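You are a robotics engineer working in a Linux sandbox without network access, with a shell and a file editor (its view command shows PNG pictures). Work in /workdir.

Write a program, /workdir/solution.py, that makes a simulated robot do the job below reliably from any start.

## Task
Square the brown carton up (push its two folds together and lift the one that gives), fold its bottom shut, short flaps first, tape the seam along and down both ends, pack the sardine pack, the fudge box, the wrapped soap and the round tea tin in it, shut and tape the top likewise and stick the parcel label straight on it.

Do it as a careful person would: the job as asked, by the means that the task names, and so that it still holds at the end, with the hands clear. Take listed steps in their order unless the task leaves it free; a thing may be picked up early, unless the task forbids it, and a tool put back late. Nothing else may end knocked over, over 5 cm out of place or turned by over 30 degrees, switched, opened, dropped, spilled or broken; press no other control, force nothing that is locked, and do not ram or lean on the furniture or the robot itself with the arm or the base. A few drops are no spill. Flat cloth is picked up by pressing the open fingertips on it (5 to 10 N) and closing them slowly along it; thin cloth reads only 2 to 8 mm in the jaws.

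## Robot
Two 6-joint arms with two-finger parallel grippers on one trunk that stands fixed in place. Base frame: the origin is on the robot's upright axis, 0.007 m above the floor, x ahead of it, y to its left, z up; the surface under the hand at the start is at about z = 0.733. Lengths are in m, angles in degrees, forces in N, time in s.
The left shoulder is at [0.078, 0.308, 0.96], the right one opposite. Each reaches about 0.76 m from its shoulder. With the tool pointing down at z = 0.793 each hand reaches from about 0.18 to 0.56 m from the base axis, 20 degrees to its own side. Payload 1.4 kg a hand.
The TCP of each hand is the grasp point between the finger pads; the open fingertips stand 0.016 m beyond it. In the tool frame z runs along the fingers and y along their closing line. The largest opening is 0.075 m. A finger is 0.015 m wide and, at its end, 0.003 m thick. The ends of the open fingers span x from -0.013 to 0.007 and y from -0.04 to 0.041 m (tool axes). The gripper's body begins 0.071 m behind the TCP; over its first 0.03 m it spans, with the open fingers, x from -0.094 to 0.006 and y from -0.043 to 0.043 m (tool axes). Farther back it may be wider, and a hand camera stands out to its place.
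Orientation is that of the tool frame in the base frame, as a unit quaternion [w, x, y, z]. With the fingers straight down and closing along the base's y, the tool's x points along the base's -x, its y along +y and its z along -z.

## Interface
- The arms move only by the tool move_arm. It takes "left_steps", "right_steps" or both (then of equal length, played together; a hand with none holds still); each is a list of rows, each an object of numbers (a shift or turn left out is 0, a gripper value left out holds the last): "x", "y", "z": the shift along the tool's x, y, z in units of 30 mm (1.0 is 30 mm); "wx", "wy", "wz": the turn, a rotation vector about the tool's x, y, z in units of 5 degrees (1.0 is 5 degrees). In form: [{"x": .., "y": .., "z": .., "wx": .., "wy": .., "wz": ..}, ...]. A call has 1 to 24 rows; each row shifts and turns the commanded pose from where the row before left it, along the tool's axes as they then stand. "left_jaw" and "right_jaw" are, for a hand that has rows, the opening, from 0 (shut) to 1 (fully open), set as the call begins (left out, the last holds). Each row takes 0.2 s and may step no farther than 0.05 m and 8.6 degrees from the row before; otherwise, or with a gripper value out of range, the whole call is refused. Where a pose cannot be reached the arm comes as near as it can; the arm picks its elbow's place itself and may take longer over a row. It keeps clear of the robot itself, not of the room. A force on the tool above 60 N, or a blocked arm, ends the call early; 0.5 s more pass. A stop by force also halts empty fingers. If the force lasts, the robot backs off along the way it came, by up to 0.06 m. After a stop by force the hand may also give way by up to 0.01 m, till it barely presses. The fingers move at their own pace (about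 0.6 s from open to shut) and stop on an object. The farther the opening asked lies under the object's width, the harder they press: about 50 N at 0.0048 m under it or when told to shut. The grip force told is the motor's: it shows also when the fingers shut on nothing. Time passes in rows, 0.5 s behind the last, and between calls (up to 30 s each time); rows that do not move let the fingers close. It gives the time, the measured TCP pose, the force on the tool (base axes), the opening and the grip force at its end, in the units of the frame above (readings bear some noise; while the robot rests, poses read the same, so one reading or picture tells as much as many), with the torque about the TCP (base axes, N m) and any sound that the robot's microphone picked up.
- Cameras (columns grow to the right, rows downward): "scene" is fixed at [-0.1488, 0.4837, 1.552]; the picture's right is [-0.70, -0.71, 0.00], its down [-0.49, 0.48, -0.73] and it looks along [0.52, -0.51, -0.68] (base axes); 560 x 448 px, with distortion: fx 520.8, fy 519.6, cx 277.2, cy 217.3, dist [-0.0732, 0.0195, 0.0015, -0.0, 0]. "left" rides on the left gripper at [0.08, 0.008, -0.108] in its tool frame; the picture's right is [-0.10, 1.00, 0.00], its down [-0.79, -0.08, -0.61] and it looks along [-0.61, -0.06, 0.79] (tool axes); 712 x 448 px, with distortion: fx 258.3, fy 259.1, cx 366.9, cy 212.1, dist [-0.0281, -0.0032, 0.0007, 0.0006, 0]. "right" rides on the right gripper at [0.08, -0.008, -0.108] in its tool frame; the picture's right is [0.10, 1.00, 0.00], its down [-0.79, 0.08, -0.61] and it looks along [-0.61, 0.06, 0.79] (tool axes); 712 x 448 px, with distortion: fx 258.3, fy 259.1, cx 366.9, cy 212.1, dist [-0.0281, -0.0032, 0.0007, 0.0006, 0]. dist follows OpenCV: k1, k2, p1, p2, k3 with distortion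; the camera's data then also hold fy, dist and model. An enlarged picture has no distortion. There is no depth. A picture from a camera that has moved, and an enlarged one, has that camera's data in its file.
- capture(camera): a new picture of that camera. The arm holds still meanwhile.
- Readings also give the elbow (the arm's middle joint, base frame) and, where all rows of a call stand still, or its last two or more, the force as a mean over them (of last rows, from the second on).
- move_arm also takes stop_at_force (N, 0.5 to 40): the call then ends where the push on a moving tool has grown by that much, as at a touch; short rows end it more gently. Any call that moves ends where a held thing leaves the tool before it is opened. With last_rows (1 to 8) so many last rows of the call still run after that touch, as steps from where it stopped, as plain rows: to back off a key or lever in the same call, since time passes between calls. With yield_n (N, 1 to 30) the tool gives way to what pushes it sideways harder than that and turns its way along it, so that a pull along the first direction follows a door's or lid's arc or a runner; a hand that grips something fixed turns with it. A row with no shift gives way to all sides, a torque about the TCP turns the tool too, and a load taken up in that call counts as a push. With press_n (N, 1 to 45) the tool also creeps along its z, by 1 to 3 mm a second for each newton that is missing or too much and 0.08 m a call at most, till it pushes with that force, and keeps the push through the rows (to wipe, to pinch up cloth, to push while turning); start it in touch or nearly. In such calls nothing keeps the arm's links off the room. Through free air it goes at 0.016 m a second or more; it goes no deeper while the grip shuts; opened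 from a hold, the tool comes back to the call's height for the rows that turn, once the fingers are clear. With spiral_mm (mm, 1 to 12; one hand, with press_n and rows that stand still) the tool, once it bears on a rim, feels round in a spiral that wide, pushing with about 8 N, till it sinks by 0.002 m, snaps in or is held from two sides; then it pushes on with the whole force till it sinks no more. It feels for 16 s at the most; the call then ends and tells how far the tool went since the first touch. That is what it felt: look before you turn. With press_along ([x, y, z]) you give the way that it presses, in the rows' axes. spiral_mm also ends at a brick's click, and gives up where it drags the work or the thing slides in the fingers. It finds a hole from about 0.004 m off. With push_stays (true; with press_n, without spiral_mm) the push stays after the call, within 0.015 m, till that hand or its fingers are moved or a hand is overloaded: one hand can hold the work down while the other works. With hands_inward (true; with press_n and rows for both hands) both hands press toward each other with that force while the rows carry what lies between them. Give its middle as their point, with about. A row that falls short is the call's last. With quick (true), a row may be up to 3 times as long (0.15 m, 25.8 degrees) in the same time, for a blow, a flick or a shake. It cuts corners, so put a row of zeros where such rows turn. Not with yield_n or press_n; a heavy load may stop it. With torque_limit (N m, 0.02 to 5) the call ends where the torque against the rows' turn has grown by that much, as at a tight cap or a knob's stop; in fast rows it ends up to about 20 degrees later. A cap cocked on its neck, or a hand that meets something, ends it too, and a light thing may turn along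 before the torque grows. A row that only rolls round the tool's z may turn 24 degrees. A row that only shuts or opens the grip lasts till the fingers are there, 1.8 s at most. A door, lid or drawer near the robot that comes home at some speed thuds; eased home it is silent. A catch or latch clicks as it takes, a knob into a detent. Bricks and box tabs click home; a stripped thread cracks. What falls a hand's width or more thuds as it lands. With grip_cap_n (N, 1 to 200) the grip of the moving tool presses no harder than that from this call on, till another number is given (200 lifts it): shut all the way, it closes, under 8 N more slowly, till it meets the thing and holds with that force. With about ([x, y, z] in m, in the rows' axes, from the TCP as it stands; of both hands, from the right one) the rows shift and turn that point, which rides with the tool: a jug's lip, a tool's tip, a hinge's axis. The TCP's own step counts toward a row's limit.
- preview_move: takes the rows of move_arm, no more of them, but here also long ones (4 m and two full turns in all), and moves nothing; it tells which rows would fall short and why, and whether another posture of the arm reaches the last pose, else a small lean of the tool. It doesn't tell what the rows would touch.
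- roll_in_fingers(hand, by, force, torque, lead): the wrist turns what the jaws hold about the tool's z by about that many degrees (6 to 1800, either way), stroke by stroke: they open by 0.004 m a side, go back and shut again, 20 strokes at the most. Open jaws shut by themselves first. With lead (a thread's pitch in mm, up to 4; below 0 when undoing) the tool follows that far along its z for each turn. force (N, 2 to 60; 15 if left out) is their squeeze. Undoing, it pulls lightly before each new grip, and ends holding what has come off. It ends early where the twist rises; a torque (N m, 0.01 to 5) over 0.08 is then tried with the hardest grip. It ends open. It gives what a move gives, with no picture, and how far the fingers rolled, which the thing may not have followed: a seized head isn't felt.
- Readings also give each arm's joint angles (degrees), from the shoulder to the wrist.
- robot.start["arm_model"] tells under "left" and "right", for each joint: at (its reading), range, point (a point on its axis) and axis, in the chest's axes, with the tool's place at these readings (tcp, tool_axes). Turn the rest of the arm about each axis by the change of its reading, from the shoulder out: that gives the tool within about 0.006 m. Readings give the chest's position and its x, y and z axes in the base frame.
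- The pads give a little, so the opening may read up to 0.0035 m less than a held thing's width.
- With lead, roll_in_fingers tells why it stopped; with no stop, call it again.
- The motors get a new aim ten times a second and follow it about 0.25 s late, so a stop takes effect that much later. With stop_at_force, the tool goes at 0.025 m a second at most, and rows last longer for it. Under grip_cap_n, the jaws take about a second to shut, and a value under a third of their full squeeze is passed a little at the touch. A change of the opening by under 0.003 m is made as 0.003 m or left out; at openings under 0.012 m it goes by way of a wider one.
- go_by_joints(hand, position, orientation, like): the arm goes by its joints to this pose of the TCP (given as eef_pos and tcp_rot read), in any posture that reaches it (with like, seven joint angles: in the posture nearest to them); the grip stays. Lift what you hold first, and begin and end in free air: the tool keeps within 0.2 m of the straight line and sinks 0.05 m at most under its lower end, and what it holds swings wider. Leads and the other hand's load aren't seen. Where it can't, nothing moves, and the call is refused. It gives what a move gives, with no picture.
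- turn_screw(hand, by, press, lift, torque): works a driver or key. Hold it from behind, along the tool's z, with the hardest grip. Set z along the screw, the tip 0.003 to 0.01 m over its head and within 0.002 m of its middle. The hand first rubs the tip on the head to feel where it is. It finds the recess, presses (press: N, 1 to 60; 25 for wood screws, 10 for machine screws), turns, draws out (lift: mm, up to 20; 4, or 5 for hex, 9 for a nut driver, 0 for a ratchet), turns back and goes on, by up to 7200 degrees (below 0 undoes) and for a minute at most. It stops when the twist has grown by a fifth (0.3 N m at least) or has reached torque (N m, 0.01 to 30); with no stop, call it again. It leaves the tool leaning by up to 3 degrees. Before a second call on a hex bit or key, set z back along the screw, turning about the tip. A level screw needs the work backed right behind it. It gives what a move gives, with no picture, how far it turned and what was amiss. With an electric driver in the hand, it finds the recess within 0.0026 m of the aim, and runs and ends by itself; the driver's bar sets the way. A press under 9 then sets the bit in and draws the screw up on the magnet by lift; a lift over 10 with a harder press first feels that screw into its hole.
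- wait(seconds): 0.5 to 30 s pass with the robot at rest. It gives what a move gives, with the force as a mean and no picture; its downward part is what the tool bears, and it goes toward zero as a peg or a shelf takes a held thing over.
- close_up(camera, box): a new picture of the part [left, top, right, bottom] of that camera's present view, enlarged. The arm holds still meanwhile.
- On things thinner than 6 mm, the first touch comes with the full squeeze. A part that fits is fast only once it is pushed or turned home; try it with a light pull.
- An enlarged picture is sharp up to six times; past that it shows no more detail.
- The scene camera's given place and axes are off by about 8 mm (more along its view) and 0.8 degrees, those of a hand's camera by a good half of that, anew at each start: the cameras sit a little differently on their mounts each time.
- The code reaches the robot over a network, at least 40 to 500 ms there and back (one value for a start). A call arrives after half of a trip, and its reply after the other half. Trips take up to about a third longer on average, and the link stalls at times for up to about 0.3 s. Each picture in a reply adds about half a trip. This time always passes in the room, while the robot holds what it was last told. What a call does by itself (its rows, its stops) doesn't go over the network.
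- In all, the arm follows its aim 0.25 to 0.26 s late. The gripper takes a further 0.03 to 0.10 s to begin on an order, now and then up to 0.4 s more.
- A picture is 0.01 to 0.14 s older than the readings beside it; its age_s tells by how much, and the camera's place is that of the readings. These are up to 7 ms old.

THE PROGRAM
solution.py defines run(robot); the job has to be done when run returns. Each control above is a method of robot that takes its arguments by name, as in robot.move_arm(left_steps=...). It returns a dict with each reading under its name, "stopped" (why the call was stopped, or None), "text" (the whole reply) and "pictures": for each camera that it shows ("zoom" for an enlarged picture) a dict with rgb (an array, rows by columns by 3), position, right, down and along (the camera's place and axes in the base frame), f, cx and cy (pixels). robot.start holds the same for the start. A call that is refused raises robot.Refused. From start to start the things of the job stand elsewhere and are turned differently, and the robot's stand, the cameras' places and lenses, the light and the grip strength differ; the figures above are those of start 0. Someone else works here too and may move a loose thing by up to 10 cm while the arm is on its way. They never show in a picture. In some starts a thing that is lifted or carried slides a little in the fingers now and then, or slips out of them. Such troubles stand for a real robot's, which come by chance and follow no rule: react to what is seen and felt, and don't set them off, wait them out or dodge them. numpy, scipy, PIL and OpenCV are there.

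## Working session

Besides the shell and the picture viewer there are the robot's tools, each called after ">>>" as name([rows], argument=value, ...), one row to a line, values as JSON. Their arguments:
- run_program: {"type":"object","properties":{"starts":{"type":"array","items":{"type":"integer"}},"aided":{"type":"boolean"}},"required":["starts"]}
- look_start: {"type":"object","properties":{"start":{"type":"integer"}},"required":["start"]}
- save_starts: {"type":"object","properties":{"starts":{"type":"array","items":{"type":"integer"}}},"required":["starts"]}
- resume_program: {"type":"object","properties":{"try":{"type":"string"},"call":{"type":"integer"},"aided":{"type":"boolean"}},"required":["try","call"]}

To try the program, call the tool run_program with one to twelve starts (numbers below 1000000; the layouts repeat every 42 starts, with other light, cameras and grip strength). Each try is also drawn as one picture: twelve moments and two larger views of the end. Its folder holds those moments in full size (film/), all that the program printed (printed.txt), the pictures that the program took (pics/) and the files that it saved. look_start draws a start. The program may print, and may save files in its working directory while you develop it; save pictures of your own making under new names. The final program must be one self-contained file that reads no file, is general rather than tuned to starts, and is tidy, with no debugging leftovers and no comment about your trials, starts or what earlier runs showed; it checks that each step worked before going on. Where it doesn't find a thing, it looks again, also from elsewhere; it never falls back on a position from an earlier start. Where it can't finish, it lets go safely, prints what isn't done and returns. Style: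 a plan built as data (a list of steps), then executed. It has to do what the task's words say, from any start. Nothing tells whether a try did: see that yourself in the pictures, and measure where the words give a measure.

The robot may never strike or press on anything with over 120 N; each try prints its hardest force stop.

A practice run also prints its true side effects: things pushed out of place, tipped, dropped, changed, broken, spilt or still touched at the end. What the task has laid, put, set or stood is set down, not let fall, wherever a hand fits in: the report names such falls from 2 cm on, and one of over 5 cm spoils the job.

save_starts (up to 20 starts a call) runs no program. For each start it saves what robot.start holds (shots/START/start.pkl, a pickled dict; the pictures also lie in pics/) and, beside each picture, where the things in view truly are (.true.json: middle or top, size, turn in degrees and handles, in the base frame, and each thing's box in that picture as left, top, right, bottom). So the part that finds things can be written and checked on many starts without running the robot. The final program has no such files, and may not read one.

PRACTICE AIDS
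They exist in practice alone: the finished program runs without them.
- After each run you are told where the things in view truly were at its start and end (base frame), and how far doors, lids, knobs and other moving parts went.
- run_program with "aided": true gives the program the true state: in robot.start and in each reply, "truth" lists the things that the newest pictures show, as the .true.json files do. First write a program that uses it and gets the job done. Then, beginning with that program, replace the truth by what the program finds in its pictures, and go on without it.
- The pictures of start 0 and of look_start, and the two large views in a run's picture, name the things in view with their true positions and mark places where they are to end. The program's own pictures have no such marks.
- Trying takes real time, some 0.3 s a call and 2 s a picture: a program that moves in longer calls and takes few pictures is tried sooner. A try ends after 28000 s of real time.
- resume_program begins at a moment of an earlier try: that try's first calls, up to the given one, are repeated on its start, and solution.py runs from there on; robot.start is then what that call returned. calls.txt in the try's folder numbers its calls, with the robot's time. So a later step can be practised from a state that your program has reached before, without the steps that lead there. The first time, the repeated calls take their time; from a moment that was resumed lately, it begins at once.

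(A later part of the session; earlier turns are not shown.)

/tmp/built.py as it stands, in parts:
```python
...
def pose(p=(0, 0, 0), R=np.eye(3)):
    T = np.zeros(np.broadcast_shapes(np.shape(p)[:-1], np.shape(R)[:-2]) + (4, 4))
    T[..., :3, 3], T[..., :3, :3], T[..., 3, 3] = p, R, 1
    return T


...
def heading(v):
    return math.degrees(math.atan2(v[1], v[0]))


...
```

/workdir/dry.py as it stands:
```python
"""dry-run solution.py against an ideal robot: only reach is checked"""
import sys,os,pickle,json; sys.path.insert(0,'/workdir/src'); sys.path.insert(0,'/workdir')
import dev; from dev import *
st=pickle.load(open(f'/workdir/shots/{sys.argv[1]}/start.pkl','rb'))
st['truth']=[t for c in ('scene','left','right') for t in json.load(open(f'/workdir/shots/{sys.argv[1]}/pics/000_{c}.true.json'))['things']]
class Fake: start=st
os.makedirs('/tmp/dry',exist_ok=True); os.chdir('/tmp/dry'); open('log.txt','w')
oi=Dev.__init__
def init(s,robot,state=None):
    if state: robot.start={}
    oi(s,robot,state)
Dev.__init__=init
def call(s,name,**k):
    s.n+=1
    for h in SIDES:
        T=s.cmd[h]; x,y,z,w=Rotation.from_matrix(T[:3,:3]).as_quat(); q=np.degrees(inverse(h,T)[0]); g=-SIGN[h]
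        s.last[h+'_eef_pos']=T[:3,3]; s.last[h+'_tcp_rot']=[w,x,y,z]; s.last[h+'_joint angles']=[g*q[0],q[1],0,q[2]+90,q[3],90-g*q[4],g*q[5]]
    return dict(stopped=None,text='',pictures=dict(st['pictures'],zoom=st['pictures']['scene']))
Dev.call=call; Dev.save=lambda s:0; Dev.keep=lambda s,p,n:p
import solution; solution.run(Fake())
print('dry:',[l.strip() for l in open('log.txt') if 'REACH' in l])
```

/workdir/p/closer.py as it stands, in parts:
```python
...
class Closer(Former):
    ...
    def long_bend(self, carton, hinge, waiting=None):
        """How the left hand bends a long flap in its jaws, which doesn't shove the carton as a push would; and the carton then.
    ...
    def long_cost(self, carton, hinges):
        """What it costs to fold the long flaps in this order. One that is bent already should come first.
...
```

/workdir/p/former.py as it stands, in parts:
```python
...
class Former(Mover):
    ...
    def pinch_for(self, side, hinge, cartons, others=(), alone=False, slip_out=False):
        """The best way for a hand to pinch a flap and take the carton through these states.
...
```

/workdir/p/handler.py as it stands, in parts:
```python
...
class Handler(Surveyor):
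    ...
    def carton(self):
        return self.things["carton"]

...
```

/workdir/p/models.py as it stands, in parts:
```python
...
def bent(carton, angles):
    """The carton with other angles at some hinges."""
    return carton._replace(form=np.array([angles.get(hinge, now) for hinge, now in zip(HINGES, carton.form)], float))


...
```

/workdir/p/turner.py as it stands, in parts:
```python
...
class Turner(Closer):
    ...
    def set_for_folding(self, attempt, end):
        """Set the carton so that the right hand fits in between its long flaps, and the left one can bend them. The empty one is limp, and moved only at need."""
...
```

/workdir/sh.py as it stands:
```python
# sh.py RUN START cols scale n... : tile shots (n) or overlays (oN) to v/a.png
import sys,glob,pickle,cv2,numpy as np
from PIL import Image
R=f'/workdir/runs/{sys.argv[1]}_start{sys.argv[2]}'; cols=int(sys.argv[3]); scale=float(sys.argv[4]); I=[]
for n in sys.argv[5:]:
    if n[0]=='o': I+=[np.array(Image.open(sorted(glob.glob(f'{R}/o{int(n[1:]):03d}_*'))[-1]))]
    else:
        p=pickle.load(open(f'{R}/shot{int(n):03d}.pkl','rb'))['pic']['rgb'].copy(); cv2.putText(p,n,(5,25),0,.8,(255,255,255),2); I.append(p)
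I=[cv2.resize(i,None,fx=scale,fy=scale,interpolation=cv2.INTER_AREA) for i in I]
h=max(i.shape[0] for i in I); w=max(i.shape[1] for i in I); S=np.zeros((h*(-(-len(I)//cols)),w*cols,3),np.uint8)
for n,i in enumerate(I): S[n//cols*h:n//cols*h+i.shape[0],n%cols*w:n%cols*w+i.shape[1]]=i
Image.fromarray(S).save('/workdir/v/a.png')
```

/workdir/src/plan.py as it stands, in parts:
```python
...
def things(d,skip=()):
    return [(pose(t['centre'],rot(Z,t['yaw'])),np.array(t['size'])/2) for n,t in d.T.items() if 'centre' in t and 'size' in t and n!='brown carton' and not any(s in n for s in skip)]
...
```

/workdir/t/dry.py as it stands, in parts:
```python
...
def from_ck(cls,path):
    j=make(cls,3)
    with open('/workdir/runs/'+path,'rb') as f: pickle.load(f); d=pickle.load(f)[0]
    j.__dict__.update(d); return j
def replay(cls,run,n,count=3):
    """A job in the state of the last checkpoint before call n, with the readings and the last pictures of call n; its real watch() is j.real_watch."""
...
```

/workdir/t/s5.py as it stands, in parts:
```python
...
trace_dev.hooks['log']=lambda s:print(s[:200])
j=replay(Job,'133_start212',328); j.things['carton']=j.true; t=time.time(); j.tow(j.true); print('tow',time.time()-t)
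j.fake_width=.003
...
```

```bash
cd /workdir; cat p/former.py
```

```text
from mover import *

# ---------------------------------------------------------------- forming the carton

# The corners of the shut fingers' tip, and the ways in which the fingers' edges run from them.
TIP_CORNERS, FINGER_EDGES = grid((0.0075, -0.0075), (-0.003, 0.003), [0]), grid((0, -1), (-0.29, 0.29), [-1])
PINCH, LOOSE, ASTRIDE, CARTON_WEIGHT = 0.05, 0.018, 0.046, 1.4

# Where a leaning hand's body would come down on the edge of the flap between its fingers.
HEEL = np.array([-0.094, 0, -0.071])

# The corner's angle in the flat carton, when the newly opened one is let go, and from where it springs back to square.
FLAT, SPRUNG, OVERBENT = 2, 60, 135.5

# Where both arms reach all round the flat carton, and how far from there they still do: x, y and the heading of its length.
OPENING_SPOT, OPENING_SLACK = np.array([0.43, -0.24, 80]), np.array([0.07, 0.12, 16])

# The flat carton's half sizes, and its middle in its level frame.
SLAB, SLAB_MIDDLE = np.array([0.206, 0.1355, 0.004]), pose(-0.085 * X)

# The same for the standing carton, whose best heading depends on the work.
WORK_SPOT, SQUARING, FOLDING, TAPING = np.array([0.41, -0.2]), 112, 116, 128

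# Ways to swing it upright past other things: how far it is drawn back as it tips, how high it is lifted, and what that costs.
DETOURS = np.array([(0, 0.05, 0), (0.04, 0.05, 0.4), (0, 0.1, 0.4), (0.04, 0.1, 0.8)])


def sheared(carton, corner, share=0.5):
    """The carton with another corner angle; it stays in place this share of the way from its front wall to its back wall."""
    other = bent(carton, {"corner": corner})
    shift = carton_plates(carton)["back"].pose[:3, 3] - carton_plates(other)["back"].pose[:3, 3]
    return other._replace(pose=pose(share * shift) @ other.pose)


def tipped(carton):
    """The lying carton, with its bottom end raised."""
    edge = apply(carton.pose, [0, -(WIDTH + CARD) / 2, HEIGHT / 2 + FLAP])
    return carton._replace(pose=pose(edge, rot(carton.pose[:3, 0], 25)) @ pose(-edge) @ carton.pose)


def astride(corner):
    """The opening of jaws astride a fold with this angle."""
    return ASTRIDE * np.interp(corner, (55, 90, 105), (0.62, 1, 1.2))


def overhung(slabs):
    """What it costs that the flat carton, with its middle at these poses, would catch under the robot's trunk as it opens."""
    rim = grid(np.linspace(-1, 1, 21), (-1, 1), [0], [0]) * [*SLAB, 0]
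    near = distance(carry(slabs, rim) * [1, 1, 0] + TRUNK[0].pose[:3, 3], TRUNK[0]).min(-1)
    return np.maximum(0, 0.03 - near) / 0.008


def slant(turns, outward):
    """By how many degrees the shut fingers' foremost edge leans outward from upright."""
    edges = turns @ FINGER_EDGES.T
    return np.degrees(np.arctan2(outward @ edges, Z @ edges)).min(-1)


def tip_on(point, turns, *normals):
    """Tool poses whose shut fingertips touch, at the point, the faces with these normals."""
    return tip_at(point + sum((np.abs(n @ turns) @ [0.008, 0.003, 0])[..., None] * n for n in normals), turns)


class Former(Mover):
    """Opens the flat carton, stands it up and squares it."""

    def fold_push(self, side, carton, angles, other=None, but=()):
        """The way of a hand's shut tips at its fold, from above the table through these corner angles.

        Only a push on the very crease opens the carton, so the tips are so turned that, stood on the table, their foremost corner is level with it."""
        G = ground(carton.pose, self.table)
        out = SIGN[side] * G[:3, 0]
        creases = [[-0.12, 0, CARD] - rot(Y, a) @ X * (0.17 if a < 80 else 0.145) if side == "right" else [0.12, 0, CARD] for a in (FLAT, *angles)]
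        skew, tilt, roll = grid(range(-70, 71, 10), range(20, 57, 4), range(0, 360, 15)).T
        turns = rot(Z, heading(-out) + skew) @ rot(Y, 180 - tilt) @ rot(Z, roll)
        ends = TIP_CORNERS @ np.swapaxes(turns, 1, 2)
        behind, heights = (v - v.min(1, keepdims=True) for v in (ends @ out, ends[..., 2]))
        miss = np.where(behind < 0.001, np.abs(heights - creases[0][2]), 0).max(1)
        prefer = (miss / 0.001) ** 2 + (skew / 60) ** 2 + ((tilt - 38) / 20) ** 2 + np.maximum(0, 1 - slant(turns, out) / 8) ** 2
        n, along = grid(np.flatnonzero(prefer < 2.5), (0, -0.018, 0.018, -0.033, 0.033)).T
        turns, ends, behind, prefer = (v[n.astype(int)] for v in (turns, ends, behind, prefer))
        poses = [tip_at(apply(G, crease + along[:, None] * Y) - ends[np.arange(len(n)), behind.argmin(1)], turns) for crease in creases[1:]]
        poses = [pose(0.02 * out + 0.04 * Z) @ poses[0], pose(0.008 * out) @ poses[0]] + poses
        stages = [Stage(P, 0, self.solids("carton", *but), moved(pose(-0.012 * out), shape("carton", bent(carton, {"corner": a}))), other=other)
                  for P, a in zip(poses, [angles[0], angles[0], *angles])]
        Q = self.arms[side].inverse(poses[2])[0]
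        stages.append(Stage(pose(0.02 * Z) @ self.arms[side].forward(Q + self.give(side, Q, -30 * out)), 0, ()))
        return self.choose(side, stages, prefer + (along / 0.04) ** 2)

    def fold_pushes(self, carton, angles, but=()):
        left = self.fold_push("left", carton, angles, None, but)
        return [left, self.fold_push("right", carton, angles, self.arms["left"].inverse(left.poses[2])[0], but)]

    def straddle(self, carton, angles, other=None, but=()):
        """The way of the right hand onto the raised fold and through these corner angles, with a fingertip on each wall beside it."""
        G, stages = ground(carton.pose, self.table), []
        apart = ANY_TURN[:, :, 1] * np.sign(ANY_TURN[:, 2, 1:2])
        inward, up = (ASTRIDE * apart @ G[:3, ::2]).T
        upper = np.outer(inward, X) + 0.008 * np.abs(ANY_TURN[:, :, 0] @ G[:3, :3]) * [-1, 0, 1]
        for a in angles:
            plates = carton_plates(bent(carton, {"corner": a}))
            top = apply(inv(G), corners([plates["back"]]))
            poses = tip_at(apply(G, [top[:, 0].min(), 0, top[:, 2].max()] + upper) - astride(a) / 2 * apart, ANY_TURN)
            stages.append(Stage(poses, astride(a), self.solids("carton", *but), moved(G @ pose([0.008, 0, -0.004]) @ inv(G), plates.values()), other=other))
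        stages.insert(0, stages[0]._replace(poses=pose(0.025 * Z - 0.035 * G[:3, 0]) @ stages[0].poses, opening=ASTRIDE))
        return self.choose("right", stages, (np.maximum(0, 0.032 - upper[:, 0]) / 0.008) ** 2 + (np.maximum(0, 0.028 - up) / 0.008) ** 2)

    def feel_table(self, choices):
        """Ease the tips onto the table under their second poses. Gives their poses, raised or lowered so that those just touch it."""
        goals = {c.side: tip_on(np.r_[apply(c.poses[1], TIP)[:2], self.table], c.poses[1][:3, :3], Z) for c in choices}
        self.creep({side: pose(0.012 * Z) @ goal for side, goal in goals.items()}, tries=1, speed=0.07)
        self.move(goals, GENTLY, push={side: -4 * Z for side in goals})
        log("   table felt", [(mm(self.lag(side)), self.effort(side).round()) for side in goals])  #D
        if min(self.lag(side)[2] for side in goals) < -0.009:
            raise Failed("a fingertip met something above the table")
        return {c.side: pose((self.point(c.side)[2] + 0.001 - apply(c.poses[1], TIP)[2]) * Z) @ c.poses for c in choices}

    def opening_cost(self, carton):
        """How hard the flat carton is to open and take where it lies, were the goods out of the way."""
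        left, right = self.fold_pushes(carton, (FLAT, 25, 60, 88), GOODS)
        holding = self.straddle(carton, (25, 60, 100), but=GOODS)
        standing = self.stand_plan(bent(carton, {"corner": 94}), self.arms["right"].inverse(holding.poses[-1])[0], but=GOODS, most=10)[1]
        return max(overhung(ground(carton.pose, 0) @ SLAB_MIDDLE), *(choice.cost for choice in (left, right, holding, standing)))

    def opening_spot(self, carton):
        """Where to open the flat carton: about the usual spot, unless other things leave no room there."""
        spots = OPENING_SPOT + grid(np.arange(-0.15, 0.1, 0.01), np.arange(-0.28, 0.15, 0.02), range(-32, 25, 4))
        places, unusual = pose(spots * [1, 1, 0] + self.table * Z, rot(Z, spots[:, 2])), np.linalg.norm((spots - OPENING_SPOT) / OPENING_SLACK, axis=1)
        cramped = self.crowding(places, [Solid(pose(0.01 * Z), SLAB)], self.solids("carton", *GOODS), 0.008, 0.06) + overhung(places)
        if cramped[unusual < 1.3].min() < 2:
            return OPENING_SPOT
        within = inv(ground(carton.pose, self.table) @ SLAB_MIDDLE) @ carton.pose
        return cheapest_of(0.5 * cramped + unusual, lambda n: (self.opening_cost(carton._replace(pose=places[n] @ within)), spots[n]), 50)[1]

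    def nudge_plan(self, carton, spot, trouble, blocked):
        """The push on an edge that brings the flat carton nearest to a spot where it is easily opened, if any does; but not along the blocked ways."""
        G = ground(carton.pose, self.table) @ SLAB_MIDDLE
        edge, along, aside, length = grid((0, 90, 180, 270), np.linspace(-0.88, 0.88, 7), (-11, 0, 11), (0.03, 0.06, 0.095)).T
        normals = rot(Z, edge) @ X
        points, ways = (normals + along[:, None] * np.cross(Z, normals)) * SLAB * [1, 1, 0], -rot(Z, edge + aside) @ X
        lever = np.cross(points, ways)[:, 2]
        twist = np.c_[ways, np.outer(lever / 0.12 ** 2, Z)] * (length / (1 + (lever / 0.12) ** 2))[:, None]
        places = [G @ nudge(share * twist) for share in (0, 0.25, 0.5, 0.75, 1)]
        fixed, hands = self.solids("carton", *GOODS), [Solid(pose([0.245 * s, 0, 0.045]), (0.03, 0.02, 0.02)) for s in (1, -1)]

        def badness(P):
            yaw = np.degrees(np.arctan2(P[:, 1, 0], P[:, 0, 0]))
            return (((np.c_[P[:, :2, 3], yaw] - spot) / OPENING_SLACK) ** 2).sum(1) + self.crowding(P, hands, fixed, 0.03, 9) / 5 + overhung(P)

        def squeeze(P):
            return self.crowding(P, [Solid(pose(0.01 * Z), SLAB)], self.solids("carton"), 0.015, 0.06)

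        loss = badness(places[-1]) - badness(G[None]) + np.maximum(0, np.max([squeeze(P) for P in places[2::2]], 0) - 0.7 * squeeze(G[None])) + 3 * length
        loss += sum(99 * (ways @ G[:3, :3].T @ way > 0.7) for way in blocked)

        def plan(n):
            out, choices = G[:3, :3] @ normals[n], []
            poses = [tip_on(apply(P[n], points[n] + 0.002 * Z), ANY_TURN, out, Z) for P in places]
            poses = [pose(0.014 * out + 0.045 * Z) @ poses[0], pose(0.012 * out) @ poses[0]] + poses
            for side in SIDES:
                J = self.arms[side].jacobian(self.arms[side].inverse(poses[4])[0], TIP)
                sinking = (J[:, 2] * (-out @ J) / STIFFNESS).sum(1) / (J[:, 2] ** 2 / STIFFNESS).sum(1)
                prefer = np.maximum(0, sinking) ** 2 + np.minimum(0, slant(ANY_TURN, out) / 25) ** 2 + 2 + 2 * ANY_TURN[:, 2, 2]
                choices.append(self.choose(side, [Stage(P, 0, self.solids("carton")) for P in poses], prefer))
            choice = cheapest(choices)
            after = carton._replace(pose=places[-1][n] @ inv(G) @ carton.pose)
            return (choice.cost + min(self.opening_cost(after), 6)) / 3 if choice.cost < FAIR else 99, (choice, out, after)

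        cost, made = cheapest_of(loss, plan, 60)
        log("   nudge", badness(G[None]), cost, made[0].side, made[0].cost, mm(made[2].pose[:2, 3]), heading(made[2].pose[:3, 0]))  #D
        return made if cost < min(trouble, 6) / 3 + 0.5 * (trouble > FAIR) else None

    def lay_handy(self, attempt):
        """Push the flat carton by its edges to where both hands can get at it, and move the goods that are in the way."""
        if not lying(self.carton):
            return
        standing = resting(bent(self.carton, {"corner": 90})._replace(pose=self.carton.pose @ turn(X, 90)), self.table)
        places, cost = self.work_spots([standing], but=GOODS)
        work = Solid(places[cost.argmin()] @ standing.pose, (LENGTH / 2 + 0.065, WIDTH / 2 + 0.04, 0.3))
        unhandy = angle(self.carton, "corner") < 14 and self.opening_cost(self.carton) > 2.5
        blocked, spot = [], self.opening_spot(self.carton) if unhandy else OPENING_SPOT
        wanted = Solid(pose(spot * [1, 1, 0] + self.table * Z, rot(Z, spot[2])), SLAB + [0, 0.02, 0.3])
        self.make_room(work, Solid(ground(self.carton.pose, self.table) @ SLAB_MIDDLE, (0.3, 0.1, 0.3)), *[wanted] * int(unhandy))
        log("   opening spot", spot, unhandy)  #D
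        for pushes in range(9 * unhandy):
            trouble = self.opening_cost(self.watch())
            log("   opening cost", trouble)  #D
            plan = pushes < 8 and trouble > 1.7 + 0.15 * pushes and self.nudge_plan(self.carton, spot, trouble, blocked)
            if not plan:
                break
            choice, out, after = plan
            self.make_way(choice)
            self.come_to([choice])
            way = pose(0.001 * Z) @ self.feel_table([choice])[choice.side]
            self.move({choice.side: pose(0.008 * Z) @ way[1]}, 0.05)
            for goal in way[1:]:
                self.creep({choice.side: goal}, 0.002, 2, 5, {choice.side: [out, np.cross(Z, out)]}, speed=0.05)
                log("     push", mm(self.point(choice.side)[2] - self.table), mm(self.lag(choice.side)), self.effort(choice.side).round())  #D
                if np.linalg.norm(self.effort(choice.side)) > 9 or np.linalg.norm(self.lag(choice.side)) > 0.023:
                    blocked.append(-out)
                    break
            else:
                blocked = []
            self.move({choice.side: pose(0.01 * out + 0.05 * Z) @ self.hand(choice.side)})
            self.things["carton"] = after
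            self.step_back(choice.side)
        G, hand = ground(self.carton.pose, self.table), np.vstack(hand_parts(0))
        low = carry(inv(G) @ self.fold_push("left", self.carton, (FLAT, 88), but=GOODS).poses[1], hand)
        low = low[low[:, 2] - hand[:, 3] < 0.06]
        if self.fold_push("left", self.carton, (FLAT, 88)).cost > 2:
            self.make_room(Solid(G @ pose((low.min(0) + low.max(0)) / 2), np.ptp(low, axis=0) / 2 + [0.04, 0.04, 0.3]), work)

    def push_folds(self, goals, span, force, corner, speed=0.07, rest=0, **options):
        """Move the hands on, while the right one pushes along its wall and the left one holds against that."""
        along = force * (math.cos(math.radians(corner)) * span - math.sin(math.radians(corner)) * Z)
        self.move(goals, speed, rest, push={"left": -max(along @ span, 0) * span - min(2, 0.4 * force) * Z, "right": along}, **options)
        self.things["carton"] = bent(self.carton, {"corner": corner})

    def leave_fold(self, span):
        """Draw the left tip out from under its fold."""
        self.move({"left": pose([0.012 * span + 0.001 * Z, 0.028 * span + 0.006 * Z, 0.028 * span + 0.05 * Z]) @ self.hand("left")}, 0.05)

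    def seat_tips(self, choices):
        """Stand the right tip on the table, and push the carton up to it with the left one. Gives the hands' ways from there, and the way between them."""
        ways = self.feel_table(choices)
< truncated lines 226-254 >
...als(n), span, force, max(0.82 * corner, corner - 5), 0.07 if n > 2 else GENTLY, 3 * (n == 2))
            apart = np.linalg.norm(self.point("left") - self.point("right")) + 0.0007 * np.linalg.norm(self.effort("right")) - 0.008
            peek("truth", (n, force, mm(apart), [(mm(apply(inv(ground(carton.pose, self.table)), self.point(k))), self.effort(k).round()) for k in SIDES]))  #D
            if apart > 0.406 if corner > 35 else apart < abs(0.24 + 0.17 * np.exp(1j * math.radians(corner))) - 0.014:
                break
        else:
            self.wait(8)
        self.push_folds(goals(n), span, 1.5, corner, rest=2)
        away = pose([0.03 * Z - 0.02 * span, 0.09 * Z - 0.03 * span]) @ ways["right"][2]
        self.move({"right": np.r_[pose(-0.02 * Z) @ ways["right"][n:3:-1], away]}, 0.07)
        self.leave_fold(span)
        self.step_back("right")
        if angle(self.watch(*[bent(carton, {"corner": a}) for a in (25, 42, 4)]), "corner") < 14:
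            raise Failed("the carton did not open")

    def raise_walls(self, carton):
        """Lift the fold that has given till the walls stand upright, if the hands can get at it. The right hand stays on it, and holds the carton down."""
        corner = angle(carton, "corner")
        angles = [corner] + [a for a in (40, 58, 75, 90) if a > corner + 5] + [103, 95]
        left = self.fold_push("left", carton, (corner, 95))
        right = self.straddle(carton, angles, self.arms["left"].inverse(left.poses[2])[0])
        log("   astride", why(left, right))  #D
        if max(left.cost, right.cost) > 2 * FAIR:
            return False
        self.come_to([left, right], (0, ASTRIDE))
        self.check_still(carton, 0.008)
        span, anchor = ground(carton.pose, 0)[:3, 0], pose(0.001 * Z) @ self.feel_table([left])["left"][2]
        self.creep({"left": anchor, "right": right.poses[1]}, 0.004, 2, 3, {"left": [X, Y]}, speed=0.04)
        for corner, goal in zip(angles, right.poses[1:]):
            self.push_folds({"left": anchor, "right": goal}, span, 2.5 + 1.5 * (corner == 95), min(corner, 85), jaws={"right": astride(corner)})
            self.shoot("scene") if corner > 70 else None  #D
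            peek("truth", (corner, [(mm(self.lag(k)), self.effort(k).round()) for k in SIDES])) if corner > 70 else None  #D
            if corner > 100:
                self.wait(5)
        self.push_folds({"left": anchor, "right": goal}, span, np.clip(8.5 + self.effort("right")[2], 4, 8), 85, rest=2)
        peek("truth", ("held", [(mm(self.lag(k)), self.effort(k).round()) for k in SIDES]))  #D
        self.leave_fold(span)
        self.step_back("left")
        if not 70 < angle(self.watch(*[bent(self.carton, {"corner": a}) for a in (94, 60, 30)], free=["left"]), "corner") < 115:
            raise Failed("the walls did not stay upright")
        return True

    def pinch_for(self, side, hinge, cartons, others=(), alone=False, slip_out=False):
        """The best way for a hand to pinch a flap and take the carton through these states.

        Alone, it must hold the carton over its middle, or that swings down. It may leave by slipping out backwards, with the jaws just loose."""
        lean, flip, off, skew = grid(range(-70, 71, 10), (0, 180), np.linspace(-1, 1, 7), (0, -12, -24) if alone else [0]).T
        plates = [carton_plates(carton) for carton in cartons]
        flaps = [P.pop(hinge) for P in plates]
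        at, turns = np.outer(off * (flaps[0].half[0] - (0.02 if slip_out else 0.035)), X) + (FLAP / 2 - 0.018) * Z, rot(Y, 180 + lean) @ rot(Z, flip)
        entry, held, out = pose(at, rot(X, skew) @ turns), pose(at, turns), pose(0.055 * Z - 0.015 * turns[:, :, 2])
        solids, rests = self.solids("carton"), [list(P.values()) for P in plates]
        stages = [Stage(flaps[0].pose @ out @ entry, PINCH, solids + rests[0] + flaps[:1]), Stage(flaps[0].pose @ entry, PINCH, solids, rests[0])]
        stages += [Stage(flap.pose @ held, CARD, solids, rest) for flap, rest in zip(flaps[1:], rests[1:])]
        leaving = (held @ pose(-0.075 * Z), LOOSE) if slip_out else (out @ held, PINCH)
        stages.append(Stage(flaps[-1].pose @ leaving[0], leaving[1], solids + rests[-1] + flaps[-1:] * slip_out))
        stages[:len(others)] = [stage._replace(other=q) for stage, q in zip(stages, others)]
        lever = at[:, 0] - apply(inv(flaps[-1].pose), sheared(cartons[-1], 90).pose[:3, 3])[0]
        sunk = np.maximum(0, FLAP / 2 + 0.008 - carry(entry, HEEL[None])[:, 0, 2])
        return self.choose(side, stages, 0.5 * off ** 2 + (lean / 80) ** 2 + (skew / 30) ** 2 + alone * (lever / 0.07) ** 4 + (sunk / 0.009) ** 2)

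    def work_spots(self, cartons, yaw=FOLDING, step=0.02, yaws=None, but=()):
        """Moves for the standing carton in these states, and what each costs for lack of room and of reach. The first leaves it in place."""
        B = sheared(cartons[0], 90).pose
        steps = np.r_[[[*(B[:2, 3] - WORK_SPOT), heading(B[:3, 0])]], grid(*[np.arange(-4, 5) * step] * 2, yaws or yaw + np.arange(-3, 4) * 200 * step)]
        places = pose(np.c_[WORK_SPOT + steps[:, :2], np.zeros(len(steps))], rot(Z, wrap(steps[:, 2] - steps[0, 2], 180))) @ pose(-B[:3, 3] * [1, 1, 0])
        unhandy = ((steps[:, :2] / 0.045) ** 2).sum(1) + np.minimum((wrap(steps[:, 2] - yaw, 180) / 6) ** 2, 4)
        return places, np.max([self.crowding(places, shape("carton", c), self.solids("carton", *but), 0.045, 0.03) for c in cartons], 0) + unhandy * min(1, 0.02 / step) ** 2

    def pinch(self, carton, choices):
        self.come_to(choices, (PINCH, PINCH))
        self.check_still(carton)
        self.creep({c.side: c.poses[1] for c in choices}, 0.004, 2, 5)
        for c in choices:
            if not 0.0012 < self.grip(c.side, 0) < 0.0065:
                raise Failed("the jaws missed the flap")

    def take_through(self, cartons, choices, numbers):
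        """Take the pinched carton through those of its states."""
        for n in numbers:
            self.things["carton"], landing = cartons[n], n == len(cartons) - 1
            for c in choices:
                middle = apply(inv(c.poses[n + 1]), sheared(cartons[n], 90).pose[:3, 3]) if len(choices) == 1 else TIP
                self.load[c.side] = Load(weight=0 if landing else CARTON_WEIGHT / len(choices), middle=middle)
            self.move({c.side: c.poses[n + 1] for c in choices}, 0.035 if landing else 0.1)
            self.shoot("scene")  #D
            peek("truth", (mm(cartons[n].pose[:3, 3] - self.table * Z), cartons[n].form[0], [(mm(self.opening(c.side)), mm(self.lag(c.side))) for c in choices]))  #D
            if min(self.opening(c.side) for c in choices) < 0.001:
                raise Failed("the flap slipped out of the jaws")

    def let_go(self, choices):
        for c in choices:
            self.grip(c.side, PINCH)
        self.move({c.side: c.poses[-1] for c in choices})
        self.step_back(*[c.side for c in choices])

    def stand_plan(self, carton, holder=None, attempt=0, but=(), most=90):
        """How a hand can take the open carton by a bottom flap and stand it where there is room: its states, and the hand's way.

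        If the right arm holds it at first, with the joints given, that falls to the left hand."""
        corner = angle(carton, "corner")
        first, slack = (tipped(carton), min(corner, SPRUNG)) if lying(carton) else (resting(carton, self.table + 0.03), corner)
        standing = resting(carton._replace(pose=ground(carton.pose, 0) @ turn(X, 180)), self.table)
        places, cost = self.work_spots([sheared(standing, slack, 1)], FOLDING, 0.04, range(58, 150, 15), but)
        sides, others = (SIDES, ()) if holder is None else (["left"], [holder] * 2)

        def plan(n):
            place, (back, high, _) = places[n // len(DETOURS)], DETOURS[n % len(DETOURS)]
            start = first._replace(pose=pose(-back * carton.pose[:3, 2] * [1, 1, 0]) @ first.pose)
            way = [resting(carton._replace(pose=P), self.table + high) for P in blend(start.pose, place @ standing.pose, np.array([0.3, 0.65, 1]))]
            way = [sheared(c, slack + share * (corner - slack), 1) for c, share in zip([start, *way], (0.45, 0.3, 0.15, 0))]
            cartons = [carton, *way, resting(way[-1], self.table)]
            choice = cheapest(self.pinch_for(side, (wall, "bottom"), cartons, others, True) for side in sides for wall in LONG[:2 - lying(carton)])
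            sagging = pose(-0.015 * Z) @ np.concatenate([blend(a.pose, b.pose, np.array([0, 0.5])) for a, b in zip(way, way[1:])])
            room = self.crowding(sagging @ inv(way[1].pose), shape("carton", way[1]), self.solids("carton", *but), 0.035, 1)
            return choice.cost + room @ [0.05, 0.1, 0.3, 0.5, 0.5, 0.5], (cartons, choice)

        return cheapest_of(np.add.outer(cost + np.random.default_rng(attempt).uniform(0, 0.7, len(cost)), DETOURS[:, 2]).ravel(), plan, most)[1]

    def tow(self, carton):
        """Drag the lying carton by any flap to where the left hand can stand it up, if it cannot do so here."""
        def hardship(there):
            return self.stand_plan(bent(there, {"corner": 94}), self.joints("right"), most=6)[1].cost

        def plan(n):
            cartons = [carton._replace(pose=P) for P in blend(carton.pose, places[n] @ carton.pose, np.array([0, 0.5, 1]))]
            choice = cheapest(self.pinch_for(side, hinge, cartons) for side in SIDES for hinge in HINGES[1:])
            return choice.cost + (hardship(cartons[-1]) if choice.cost < 2 * FAIR else np.inf), (cartons, choice)

        if hardship(carton) < 1.5 * FAIR:
            return
        steps, middle = grid(*[np.arange(-4, 5) * 0.03] * 2, range(-45, 46, 15)), carton.pose[:3, 3]
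        places = pose(middle + steps * [1, 1, 0], rot(Z, steps[:, 2])) @ pose(-middle)
        off = (steps + [*middle[:2], wrap(heading(carton.pose[:3, 0]) - 90, 360) + 90] - OPENING_SPOT - 0.085 * Y) / OPENING_SLACK
        cost = np.linalg.norm(off, axis=1) + np.linalg.norm(steps / [0.15, 0.15, 45], axis=1)
        made = cheapest_of(cost + self.crowding(places, shape("carton", carton), self.solids("carton"), 0.02, 0.06), plan, 40)[1]
        if not made:
            raise Failed("the carton lies out of reach")
        cartons, choice = made
        log("   tow", why(choice), mm(cartons[-1].pose[:2, 3]), heading(cartons[-1].pose[:3, 0]))  #D
        self.make_way(choice, shape("carton", cartons[-1]))
        self.pinch(carton, [choice])
        self.take_through(cartons, [choice], (1, 2))
        self.let_go([choice])
        self.watch()

    def stand(self, carton, attempt, held=False):
        """Stand the carton on its top flaps where there is room. If it is held, the right hand lets go once the left one has it."""
        cartons, choice = self.stand_plan(carton, self.joints("right") if held else None, attempt)
        log("   stand", why(choice), mm(cartons[-1].pose[:2, 3]), heading(cartons[-1].pose[:3, 0]))  #D
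        if held:
            self.pinch(carton, [choice])
            self.ease("right")
            self.move({"right": pose(0.04 * Z - 0.04 * carton.pose[:3, 0]) @ self.hand("right")}, jaws={"right": ASTRIDE + 0.012})
        self.make_way(choice, [solid for c in cartons for solid in shape("carton", c)])
        if not held:
            self.pinch(carton, [choice])
        self.take_through(cartons, [choice], range(1, 6))
        self.let_go([choice])
        return self.watch(*[sheared(self.carton, angle(self.carton, "corner") + more, 1) for more in (0, -10, 25)])

    def open_up(self, attempt):
        """Open the flat carton, and stand it up."""
        if lying(self.watch()):
            if angle(self.carton, "corner") < 14:
                self.break_open(self.carton, attempt)
            else:
                self.tow(self.carton)
            held = abs(self.carton.pose[2, 0]) < 0.07 and attempt % 3 < 2 and self.raise_walls(self.carton)
            self.stand(self.carton, attempt, held)

    def shear_to(self, corner, carton, holds):
        """Work the hands, which hold walls of the carton in this state, till it shows that corner. Gives the corner that it shows."""
        aim, planned = angle(carton, "corner"), carton_plates(carton)
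        for left in range(4)[::-1]:
            seen = angle(self.watch(carton, free=()), "corner")
            if abs(seen - corner) < 1 or not left:
                return seen
            aim += np.clip(corner - seen, -6, 6)
            wanted = carton_plates(sheared(carton, aim))
            self.move({side: wanted[wall].pose @ inv(planned[wall].pose) @ hand for side, wall, hand in holds}, GENTLY)

    def square_plan(self, carton, attempt):
        """How both hands can lean the walls over and set the carton down square where there is room: its states, the walls that they hold, and their ways."""
        states = [sheared(carton, a) for a in (90, OVERBENT + 2, 92)]
        places, cost = self.work_spots(states[:2], SQUARING)

        def plan(n):
            cartons = [carton, carton] + [c._replace(pose=places[n] @ c.pose) for c in states + states[:1]]
            cartons[1:-1], found = [resting(c, self.table + 0.015) for c in cartons[1:-1]], []
            for first in LONG:
                left = self.pinch_for("left", (first, "bottom"), cartons)
                for second in sorted(set(WALLS) - {first}) if left.cost < DOABLE else ["left"]:
                    right = self.pinch_for("right", (second, "bottom"), cartons, self.arms["left"].inverse(left.poses)[0])
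                    found.append((left.cost + right.cost + 1.5 * (second in SHORT), (cartons, (first, second), [left, right])))
            return cheapest(found)

        return cheapest_of(cost + np.random.default_rng(attempt).uniform(0, 0.5, len(cost)), plan, 4)[1]

    def square(self, attempt):
        """With a flap in each hand, lean the walls the other way till the creases yield, and set the carton down square."""
        carton = self.watch()
        cost = self.work_spots([carton])[1]
        if abs(angle(carton, "corner") - 90) < 2 and cost[0] < cost.min() + 2:
            return
        cartons, walls, choices = self.square_plan(carton, attempt)
        if max(c.cost for c in choices) > 2 * FAIR:
            carton = self.stand(carton, attempt)
            cartons, walls, choices = self.square_plan(carton, attempt)
        log("   true", walls, why(*choices), mm(cartons[-1].pose[:2, 3]), heading(cartons[-1].pose[:3, 0]))  #D
        self.pinch(carton, choices)
        self.take_through(cartons, choices, (1, 2, 3))
        self.shear_to(OVERBENT, cartons[3], [(c.side, wall, c.poses[4]) for c, wall in zip(choices, walls)])
        self.wait(30)
        self.take_through(cartons, choices, (4, 5))
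        self.shear_to(92, cartons[5], [(c.side, wall, c.poses[6]) for c, wall in zip(choices, walls)])
        self.let_go(choices)
        if abs(angle(self.watch(), "corner") - 90.5) > 3 + 0.7 * attempt:
            raise Failed("the carton did not stay square")
```

```bash
cd /workdir; grep -n "def cheapest_of" -A16 p/*.py | cut -c1-220; cat t/dry.py | head -80; cat p/turner.py
```

```text
p/handler.py:30:def cheapest_of(first_costs, plan, most=120):
p/handler.py-31-    """Make plans in the order of their first costs for as long as that may pay. Gives the least sum of costs and its plan."""
p/handler.py-32-    best = np.inf, None
p/handler.py-33-    for n in np.argsort(first_costs)[:most]:
p/handler.py-34-        if first_costs[n] + 0.5 < best[0]:
p/handler.py-35-            cost, made = plan(n)
p/handler.py-36-            best = cheapest([best, (first_costs[n] + cost, made)])
p/handler.py-37-    return best
p/handler.py-38-
p/handler.py-39-
p/handler.py-40-class Handler(Surveyor):
p/handler.py-41-    """Keeps track of the things, which may be moved meanwhile, and of what the hands hold."""
p/handler.py-42-
p/handler.py-43-    def __init__(self, robot):
p/handler.py-44-        super().__init__(robot)
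p/handler.py-45-        self.shut, self.packed = set(), {}
p/handler.py-46-
from common import *
from survey import *
import copy
LAY=pickle.load(open('/workdir/t/lay.pkl','rb')); st=pickle.load(open('/workdir/shots/9/start.pkl','rb'))
def make(cls,n):
    class Fake:
        start=st; Refused=KeyError; t=0
        def move_arm(s,**k):
            s.t+=.7+.2*max([len(b) for a,b in k.items() if 'steps' in a]+[0]); r=dict(j.reply,stopped=None,text='',time=s.t)
            for h in SIDES:
                T=AS_READ[h].forward(j.aim[h]); r[h+'_eef_pos']=T[:3,3]; r[h+'_tcp_rot']=np.roll(Rotation.from_matrix(T[:3,:3]).as_quat(),1)
                if h+'_jaw' in k: r[h+'_grip_width']=max(k[h+'_jaw']*.075,getattr(j,'fake_width',.003))
            return r
        wait=move_arm
    class Dry(cls):
        def shoot(s,*a,**k): pass
        look=shoot
        def watch(s,*g,**k):
            if g: s.things['carton']=g[0]
            return s.carton
        def close_look(s,side,name): j.fake_width=2*GOODS[name][1][1] if name in GOODS else .022; return True
        def review(s): pass
        def check_held(s,side): pass
        def pinch(s,*a): j.fake_width=.003; cls.pinch(s,*a)
    j=Dry(Fake()); j.table,j.things=copy.deepcopy(LAY[n]); j.home=dict(j.things)
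    feet=corners([s for s in j.solids() if s.colour]); j.free=cv2.convexHull(feet[feet[:,2]<j.table+.02,:2].astype(np.float32))[:,0].astype(float)
    j.step_back(); return j
def from_ck(cls,path):
    j=make(cls,3)
    with open('/workdir/runs/'+path,'rb') as f: pickle.load(f); d=pickle.load(f)[0]
    j.__dict__.update(d); return j
def replay(cls,run,n,count=3):
    """A job in the state of the last checkpoint before call n, with the readings and the last pictures of call n; its real watch() is j.real_watch."""
    import harness,os,types
    ck=[f for f in sorted(glob.glob(f'/workdir/runs/{run}/ck*.pkl')) if int(f[-8:-4])<=n][-1]
    j=from_ck(cls,ck[14:]); shots=[]
    for k in range(n-count+1,n+1):
        d=pickle.load(open(f'/workdir/runs/{run}/shot{k:03d}.pkl','rb')); r=j.reply=d['last']; p=d['pic']
        cam=min(SIDES,key=lambda s:np.linalg.norm(np.array(r[s+'_eef_pos'])-p['position'])); cam=cam if np.linalg.norm(np.array(r[cam+'_eef_pos'])-p['position'])<.2 else 'scene'
        shots.append(j.snapshot(cam,p))
    j.restart(*SIDES); harness.H.T=d['T']; harness.H.job=j; j.true=harness.true_carton()
    j.look=lambda *a,**k:[j.view(s) for s in shots]; j.real_watch=types.MethodType(cls.watch,j); return j
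from closer import *

# ---------------------------------------------------------------- moving the carton between both hands

CLAMP = 11

# Held at this point of its short walls, the carton swings open end up and hangs aslant. It needs this height to swing.
PIVOT, SWING = np.array([0, 0.022, 0.039]), 0.172


class Turner(Closer):
    """Moves the carton, once its folded flaps have stiffened it, clamped between the shut fingertips."""

    def clamp_for(self, cartons, pivot):
        """The best way for both hands to press on the short walls, at this point of them, while the carton goes through these states."""
        solids, choices, others = self.solids("carton"), [], ()
        for side in SIDES:
            normals = [SIGN[side] * seam_frame(carton)[:3, 0] for carton in cartons]
            facing = normals[0] @ ANY_TURN
            stages = []
            for carton, normal in zip(cartons, normals):
                turns = rot(Z, heading(normal) - heading(normals[0])) @ ANY_TURN
                poses = tip_at(apply(carton.pose, pivot) + (LENGTH + CARD) / 2 * normal, turns) @ pose(np.tanh(8 * facing) * [0.008, 0.003, 0])
                stages.append(Stage(poses, 0, solids, shape("carton", carton)))
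            before, after = (Stage(pose(0.045 * normals[n]) @ stages[n].poses, 0, solids + stages[n].touched) for n in (0, -1))
            stages = [before, *stages, after]
            stages[:len(others)] = [stage._replace(other=q) for stage, q in zip(stages, others)]
            choices.append(self.choose(side, stages, 3 * (facing[:, 2] + 0.75) ** 2 + 4 * np.maximum(0, np.abs(facing[:, 0]) - 0.6)))
            others = self.arms[side].inverse(choices[-1].poses)[0]
        return choices

    def slide(self, goals):
        """Slide the clamped carton over the table. The hands stay as far apart as they are, and push onward against its friction."""
        ends = {side: apply(goal, TIP) for side, goal in goals.items()}
        span, wanted = self.point("left") - self.point("right"), ends["left"] - ends["right"]
        inward = (np.linalg.norm(span) * unit(wanted) - wanted) / 2
        push = {side: np.tanh((ends[side] + SIGN[side] * inward - self.point(side)) / 0.01) - SIGN[side] * (CLAMP + 2) * unit(span) for side in SIDES}
        self.creep({side: pose(SIGN[side] * inward) @ goal for side, goal in goals.items()}, 0.005, 3, 6, speed=0.05, rest=3, push=push)

    def clamp_through(self, cartons, choices):
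        """Clamp the carton, take it through its states, and let it go."""
        self.come_to(choices)
        self.check_still(cartons[0], 0.008)
        self.creep({c.side: blend(c.poses[0], c.poses[1], np.array([0.75])) for c in choices}, 0.003, 2, 4, speed=0.06)
        self.move({c.side: c.poses[1] for c in choices}, GENTLY)
        for n, carton in enumerate(cartons):
            along, goals = seam_frame(carton)[:3, 0], {c.side: c.poses[n + 1] for c in choices}
            if n and self.packed:
                self.slide(goals)
            else:
                self.load = {side: Load(weight=(0 < n < len(cartons) - 1) * CARTON_WEIGHT / 2) for side in SIDES}
                self.creep(goals, 0.006, 1 + (n > 0), 4, speed=0.05, rest=3, push={side: -SIGN[side] * CLAMP * along for side in SIDES})
            self.things["carton"] = carton
            self.shoot("scene")  #D
            peek("truth", (mm(carton.pose[:3, 3] - self.table * Z), [(mm(self.lag(s)), self.effort(s).round()) for s in SIDES]))  #D
            if np.linalg.norm(self.point("left") - self.point("right")) < LENGTH - 0.025:
                raise Failed("the carton slipped from between the hands")
        self.ease(*SIDES)
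        self.move({c.side: c.poses[-1] for c in choices}, 0.06)
        self.step_back()

    def shift(self, carton, places, costs, further_cost=lambda there: 0):
        """Move the carton by the best of these poses, the first of which leaves it in place. Packed, it is slid; else it is lifted."""
        def plan(n):
            if n == 0:
                return further_cost(carton), ([], [])
            goal = places[n] @ carton.pose
            way = blend(carton.pose, goal, np.array([0.5])) if self.packed else pose(0.012 * Z) @ blend(carton.pose, goal, np.array([0, 1]))
            cartons = [carton._replace(pose=P) for P in (carton.pose, *way, goal)]
            further = further_cost(cartons[-1])
            if further > staying:
                return np.inf, None
            choices = self.clamp_for(cartons, -0.005 * Z if self.packed else np.sign(goal[2, 2]) * 0.012 * Z)
            return max(FAIR, *(c.cost for c in choices)) - FAIR + further, (cartons, choices)

        staying = further_cost(carton) + max(0, costs[0])
        cartons, choices = cheapest_of(costs, plan)[1] or ([], [])
        log("   shift", costs[0], further_cost(carton), costs.min(), *((why(*choices), mm(cartons[-1].pose[:2, 3]), heading(cartons[-1].pose[:3, 0]), further_cost(cartons[-1])) if cartons else ()))  #D
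        if cartons:
            self.clamp_through(cartons, choices)
            far, turned = gap(self.watch().pose, cartons[-1].pose)
            if far > 0.02 or turned > 4.5 or further_cost(self.carton) > further_cost(cartons[-1]) + 1.5:
                raise Failed("the carton is not where it was put")

    def set_handy(self, attempt, slack=0.6, yaw=FOLDING, **options):
        """Move the carton to where the hands can best work on it, with its length at this heading, unless that gains no more than the slack."""
        carton = self.watch()
        places, cost = self.work_spots([carton], yaw, 0.0125)
        cost[0] -= slack + attempt ** 2
        self.shift(carton, places, cost, **options)

    def set_for_folding(self, attempt, end):
        """Set the carton so that the right hand fits in between its long flaps, and the left one can bend them. The empty one is limp, and moved only at need."""
        def cost(carton):
            if flap_angles(carton, LONG, end).min() > AJAR:
                return 0
            carton, hinges = bent(carton, {(wall, end): 90 * (wall in SHORT) for wall in WALLS}), [(wall, end) for wall in LONG]
            choices = [self.pinch_for("left", h, [carton, bent(carton, {h: HALF_SHUT + 21, opposite(h): 90})], slip_out=True) for h in hinges]
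            choices += [self.bridge(carton, hinge, [None]) for hinge in hinges if flap_angles(self.carton, LONG, end).max() < 20]
            return max(0, *(choice.cost - (5.5 if choice.side == "right" else FAIR) for choice in choices))

        self.set_handy(attempt, 0.6 if self.packed else 2.5, further_cost=cost)

    def turn_over(self, attempt):
        """Lift the carton by its open end, so that it swings round, and set it down on its taped bottom."""
        carton = self.watch()
        if carton.pose[2, 2] > 0.9:
            return
        upright = resting(carton._replace(pose=ground(carton.pose, 0)), self.table)
        places, cost = self.work_spots([upright])

        def plan(n):
            goal, way = places[n // 2] @ upright.pose, (1, -1)[n % 2]
            pivot, edge = PIVOT * [1, way, 1], np.array([0, -way * (WIDTH + CARD) / 2, -(HEIGHT + CARD) / 2])
            landing = goal @ pose(edge, rot(X, way * np.array([38, 26, 13, 0]))) @ pose(-edge)
            swings = pose([*apply(carton.pose, pivot)[:2], self.table + SWING], upright.pose[:3, :3] @ rot(X, way * np.array([32, -10, 80, 120]))) @ pose(-pivot)
            cartons = [carton._replace(pose=P) for P in (carton.pose, swings[0], pose(0.02 * Z) @ landing[0], *landing)]
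            choices = self.clamp_for(cartons, pivot)
            room = self.crowding(np.r_[swings, landing], shape("carton", carton._replace(pose=pose())), self.solids("carton"), 0.025, 1).max()
            return room + sum(c.cost for c in choices), (cartons, choices)

        cost, (cartons, choices) = cheapest_of(np.repeat(cost, 2) + np.random.default_rng(attempt).uniform(0, 0.3, 2 * len(cost)), plan, 10)
        log("   turn", cost, why(*choices), mm(cartons[-1].pose[:2, 3]), heading(cartons[-1].pose[:3, 0]))  #D
        self.clamp_through(cartons, choices)
        if self.find_carton().pose[2, 2] < 0.9:
            raise Failed("the carton did not land on its bottom")
```

```bash
cd /workdir/t; cat > s6.py <<'E'
from dry import *
from job import *
import time,trace_dev
trace_dev.hooks['log']=lambda s:print(s[:200])
j=replay(Job,'133_start212',520); j.things['carton']=c=j.true
print(mm(c.pose[:3,3]),heading(c.pose[:3,0]),np.round(c.pose[:3,:3],2),np.round(c.form))
for k,t in j.things.items(): print(k,mm(t.pose[:3,3]))
for side in SIDES:
    for h in HINGES[1:]:
        ch=j.pinch_for(side,h,[c,c]); print(side,h,why(ch))
E
OPENBLAS_NUM_THREADS=1 python3 s6.py; cd ..; python3 sh.py 133 212 1 1.5 o520
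```

```text
[ 299. -107.  829.] 92.16562263432608 [[-0.04  0.    1.  ]
 [ 1.   -0.    0.04]
 [ 0.    1.   -0.  ]] [43.  2.  0. -0.  0.  1. -9.  0.  1.]
carton [ 299. -107.  829.]
leaflet [ 644. -400.  736.]
feeder [545. -94. 815.]
tape gun [ 428. -749.  769.]
sardine pack [383.  74. 755.]
tea tin [526. 145. 762.]
fudge box [265.  75. 756.]
wrapped soap [450. 123. 754.]
left ('left', 'top') [('left', np.float64(186.31), 'margin', -99, 'lack', array([0.9, 0.7, 0.7, 0.9]), 'q', array([-41.,  92., -76., 123.,  16., -57.]))]
left ('back', 'top') [('left', np.float64(8.08), 'margin', 5, 'lack', array([1.1, 1.1, 1.2, 1.1]), 'q', array([-29.,  87., -47., -41., -79., -91.]))]
left ('right', 'top') [('left', np.float64(244.36), 'margin', -111, 'lack', array([2.8, 3. , 3. , 2.8]), 'q', array([ -44.,  114.,  -76., -106.,  -46., -133.]))]
left ('front', 'top') [('left', np.float64(149.15), 'margin', -35, 'lack', array([2.5, 4.6, 2.9, 2.5]), 'q', array([-33., 112., -76., -33., -85., -88.]))]
left ('left', 'bottom') [('left', np.float64(89.29), 'margin', -8, 'lack', array([4. , 3.9, 3.9, 4. ]), 'q', array([-98.,  74., -29.,  96.,  22.,  82.]))]
left ('back', 'bottom') [('left', np.float64(33.87), 'margin', 25, 'lack', array([2.8, 2.4, 2.1, 2.8]), 'q', array([-94.,  58.,   8., -62.,  26.,  80.]))]
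left ('right', 'bottom') [('left', np.float64(119.67), 'margin', -21, 'lack', array([4.4, 4.2, 4.2, 4.4]), 'q', array([-98., 118., -76., -91.,  47.,  99.]))]
left ('front', 'bottom') [('left', np.float64(166.81), 'margin', -57, 'lack', array([4.1, 4. , 4. , 4.1]), 'q', array([-99., 111., -76., 145.,  29.,  91.]))]
right ('left', 'top') [('right', np.float64(39.54), 'margin', -13, 'lack', array([1.4, 1.2, 1.3, 1.4]), 'q', array([ 12.,  85., -76., 101.,  48.,  -5.]))]
right ('back', 'top') [('right', np.float64(130.1), 'margin', -69, 'lack', array([1.5, 0.9, 0.9, 1.3]), 'q', array([ -2., 100., -76., 157.,  66., -90.]))]
right ('right', 'top') [('right', np.float64(48.72), 'margin', -22, 'lack', array([0.3, 1. , 1. , 0.3]), 'q', array([ -8.,  92., -76., 110.,  38., -31.]))]
right ('front', 'top') [('right', np.float64(175.91), 'margin', -59, 'lack', array([3.5, 4.3, 4.3, 3.5]), 'q', array([ 10., 110., -76., 146.,  68., -90.]))]
right ('left', 'bottom') [('right', np.float64(45.1), 'margin', 2, 'lack', array([3.3, 3.1, 3.3, 3.3]), 'q', array([114.,  24.,  80., -49., -44., -70.]))]
right ('back', 'bottom') [('right', np.float64(32.02), 'margin', 5, 'lack', array([2.4, 2.7, 2.2, 2.4]), 'q', array([-110.,   40.,   52.,   83.,    8.,   99.]))]
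right ('right', 'bottom') [('right', np.float64(44.16), 'margin', 17, 'lack', array([3.1, 3.3, 2.8, 3.1]), 'q', array([-102.,   14.,   61.,   64.,    9.,   82.]))]
right ('front', 'bottom') [('right', np.float64(189.15), 'margin', 18, 'lack', array([6.6, 6.9, 5.5, 6.6]), 'q', array([139.,  80.,  33.,  64., -43., -92.]))]
```

```bash
cd /workdir/t; cat > s7.py <<'E'
from dry import *
from job import *
import time,trace_dev
trace_dev.hooks['log']=lambda s:print(s[:200]) if 'shift' in s else None
j=from_ck(Job,'133_start234/ck1103.pkl'); t=time.time(); print(mm(j.carton.pose[:2,3]),heading(j.carton.pose[:3,0])); j.set_for_folding(0,'top'); print('set',time.time()-t,mm(j.carton.pose[:2,3]),heading(j.carton.pose[:3,0]))
c=bent(j.carton,{(w,'top'):67 for w in SHORT})
for walls in (LONG,LONG[::-1]): print(walls,j.long_cost(c,[(w,'top') for w in walls]),why(*j.long_bend(c,(walls[0],'top'))[0]))
E
OPENBLAS_NUM_THREADS=1 python3 s7.py
```

```text
[ 350. -263.] 116.9513158158367
   shift 12.5 1.59 12.5
set 0.22523188591003418 [ 350. -263.] 116.9513158158367
('back', 'front') 19.959347625667657 [('left', np.float64(7.17), 'margin', 23, 'lack', array([0.2, 0.5, 0.6, 0.7, 1.2, 0.4]), 'q', array([-77.,  23.,   9.,   0.,  13.,  -6.])), ('right', np.float64(3.75), 'margin', 21, 'lack', array([0. , 0.9, 0. , 0.9]), 'q', array([-9., 22., 13., 67., 45., 56.]))]
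('front', 'back') 12.98855242702709 [('left', np.float64(7.09), 'margin', 25, 'lack', array([0. , 0. , 0. , 0.5, 1. , 1.2]), 'q', array([-52.,  21.,  11.,  -1., -10.,   5.])), ('r', np.float64(2.5))]
```

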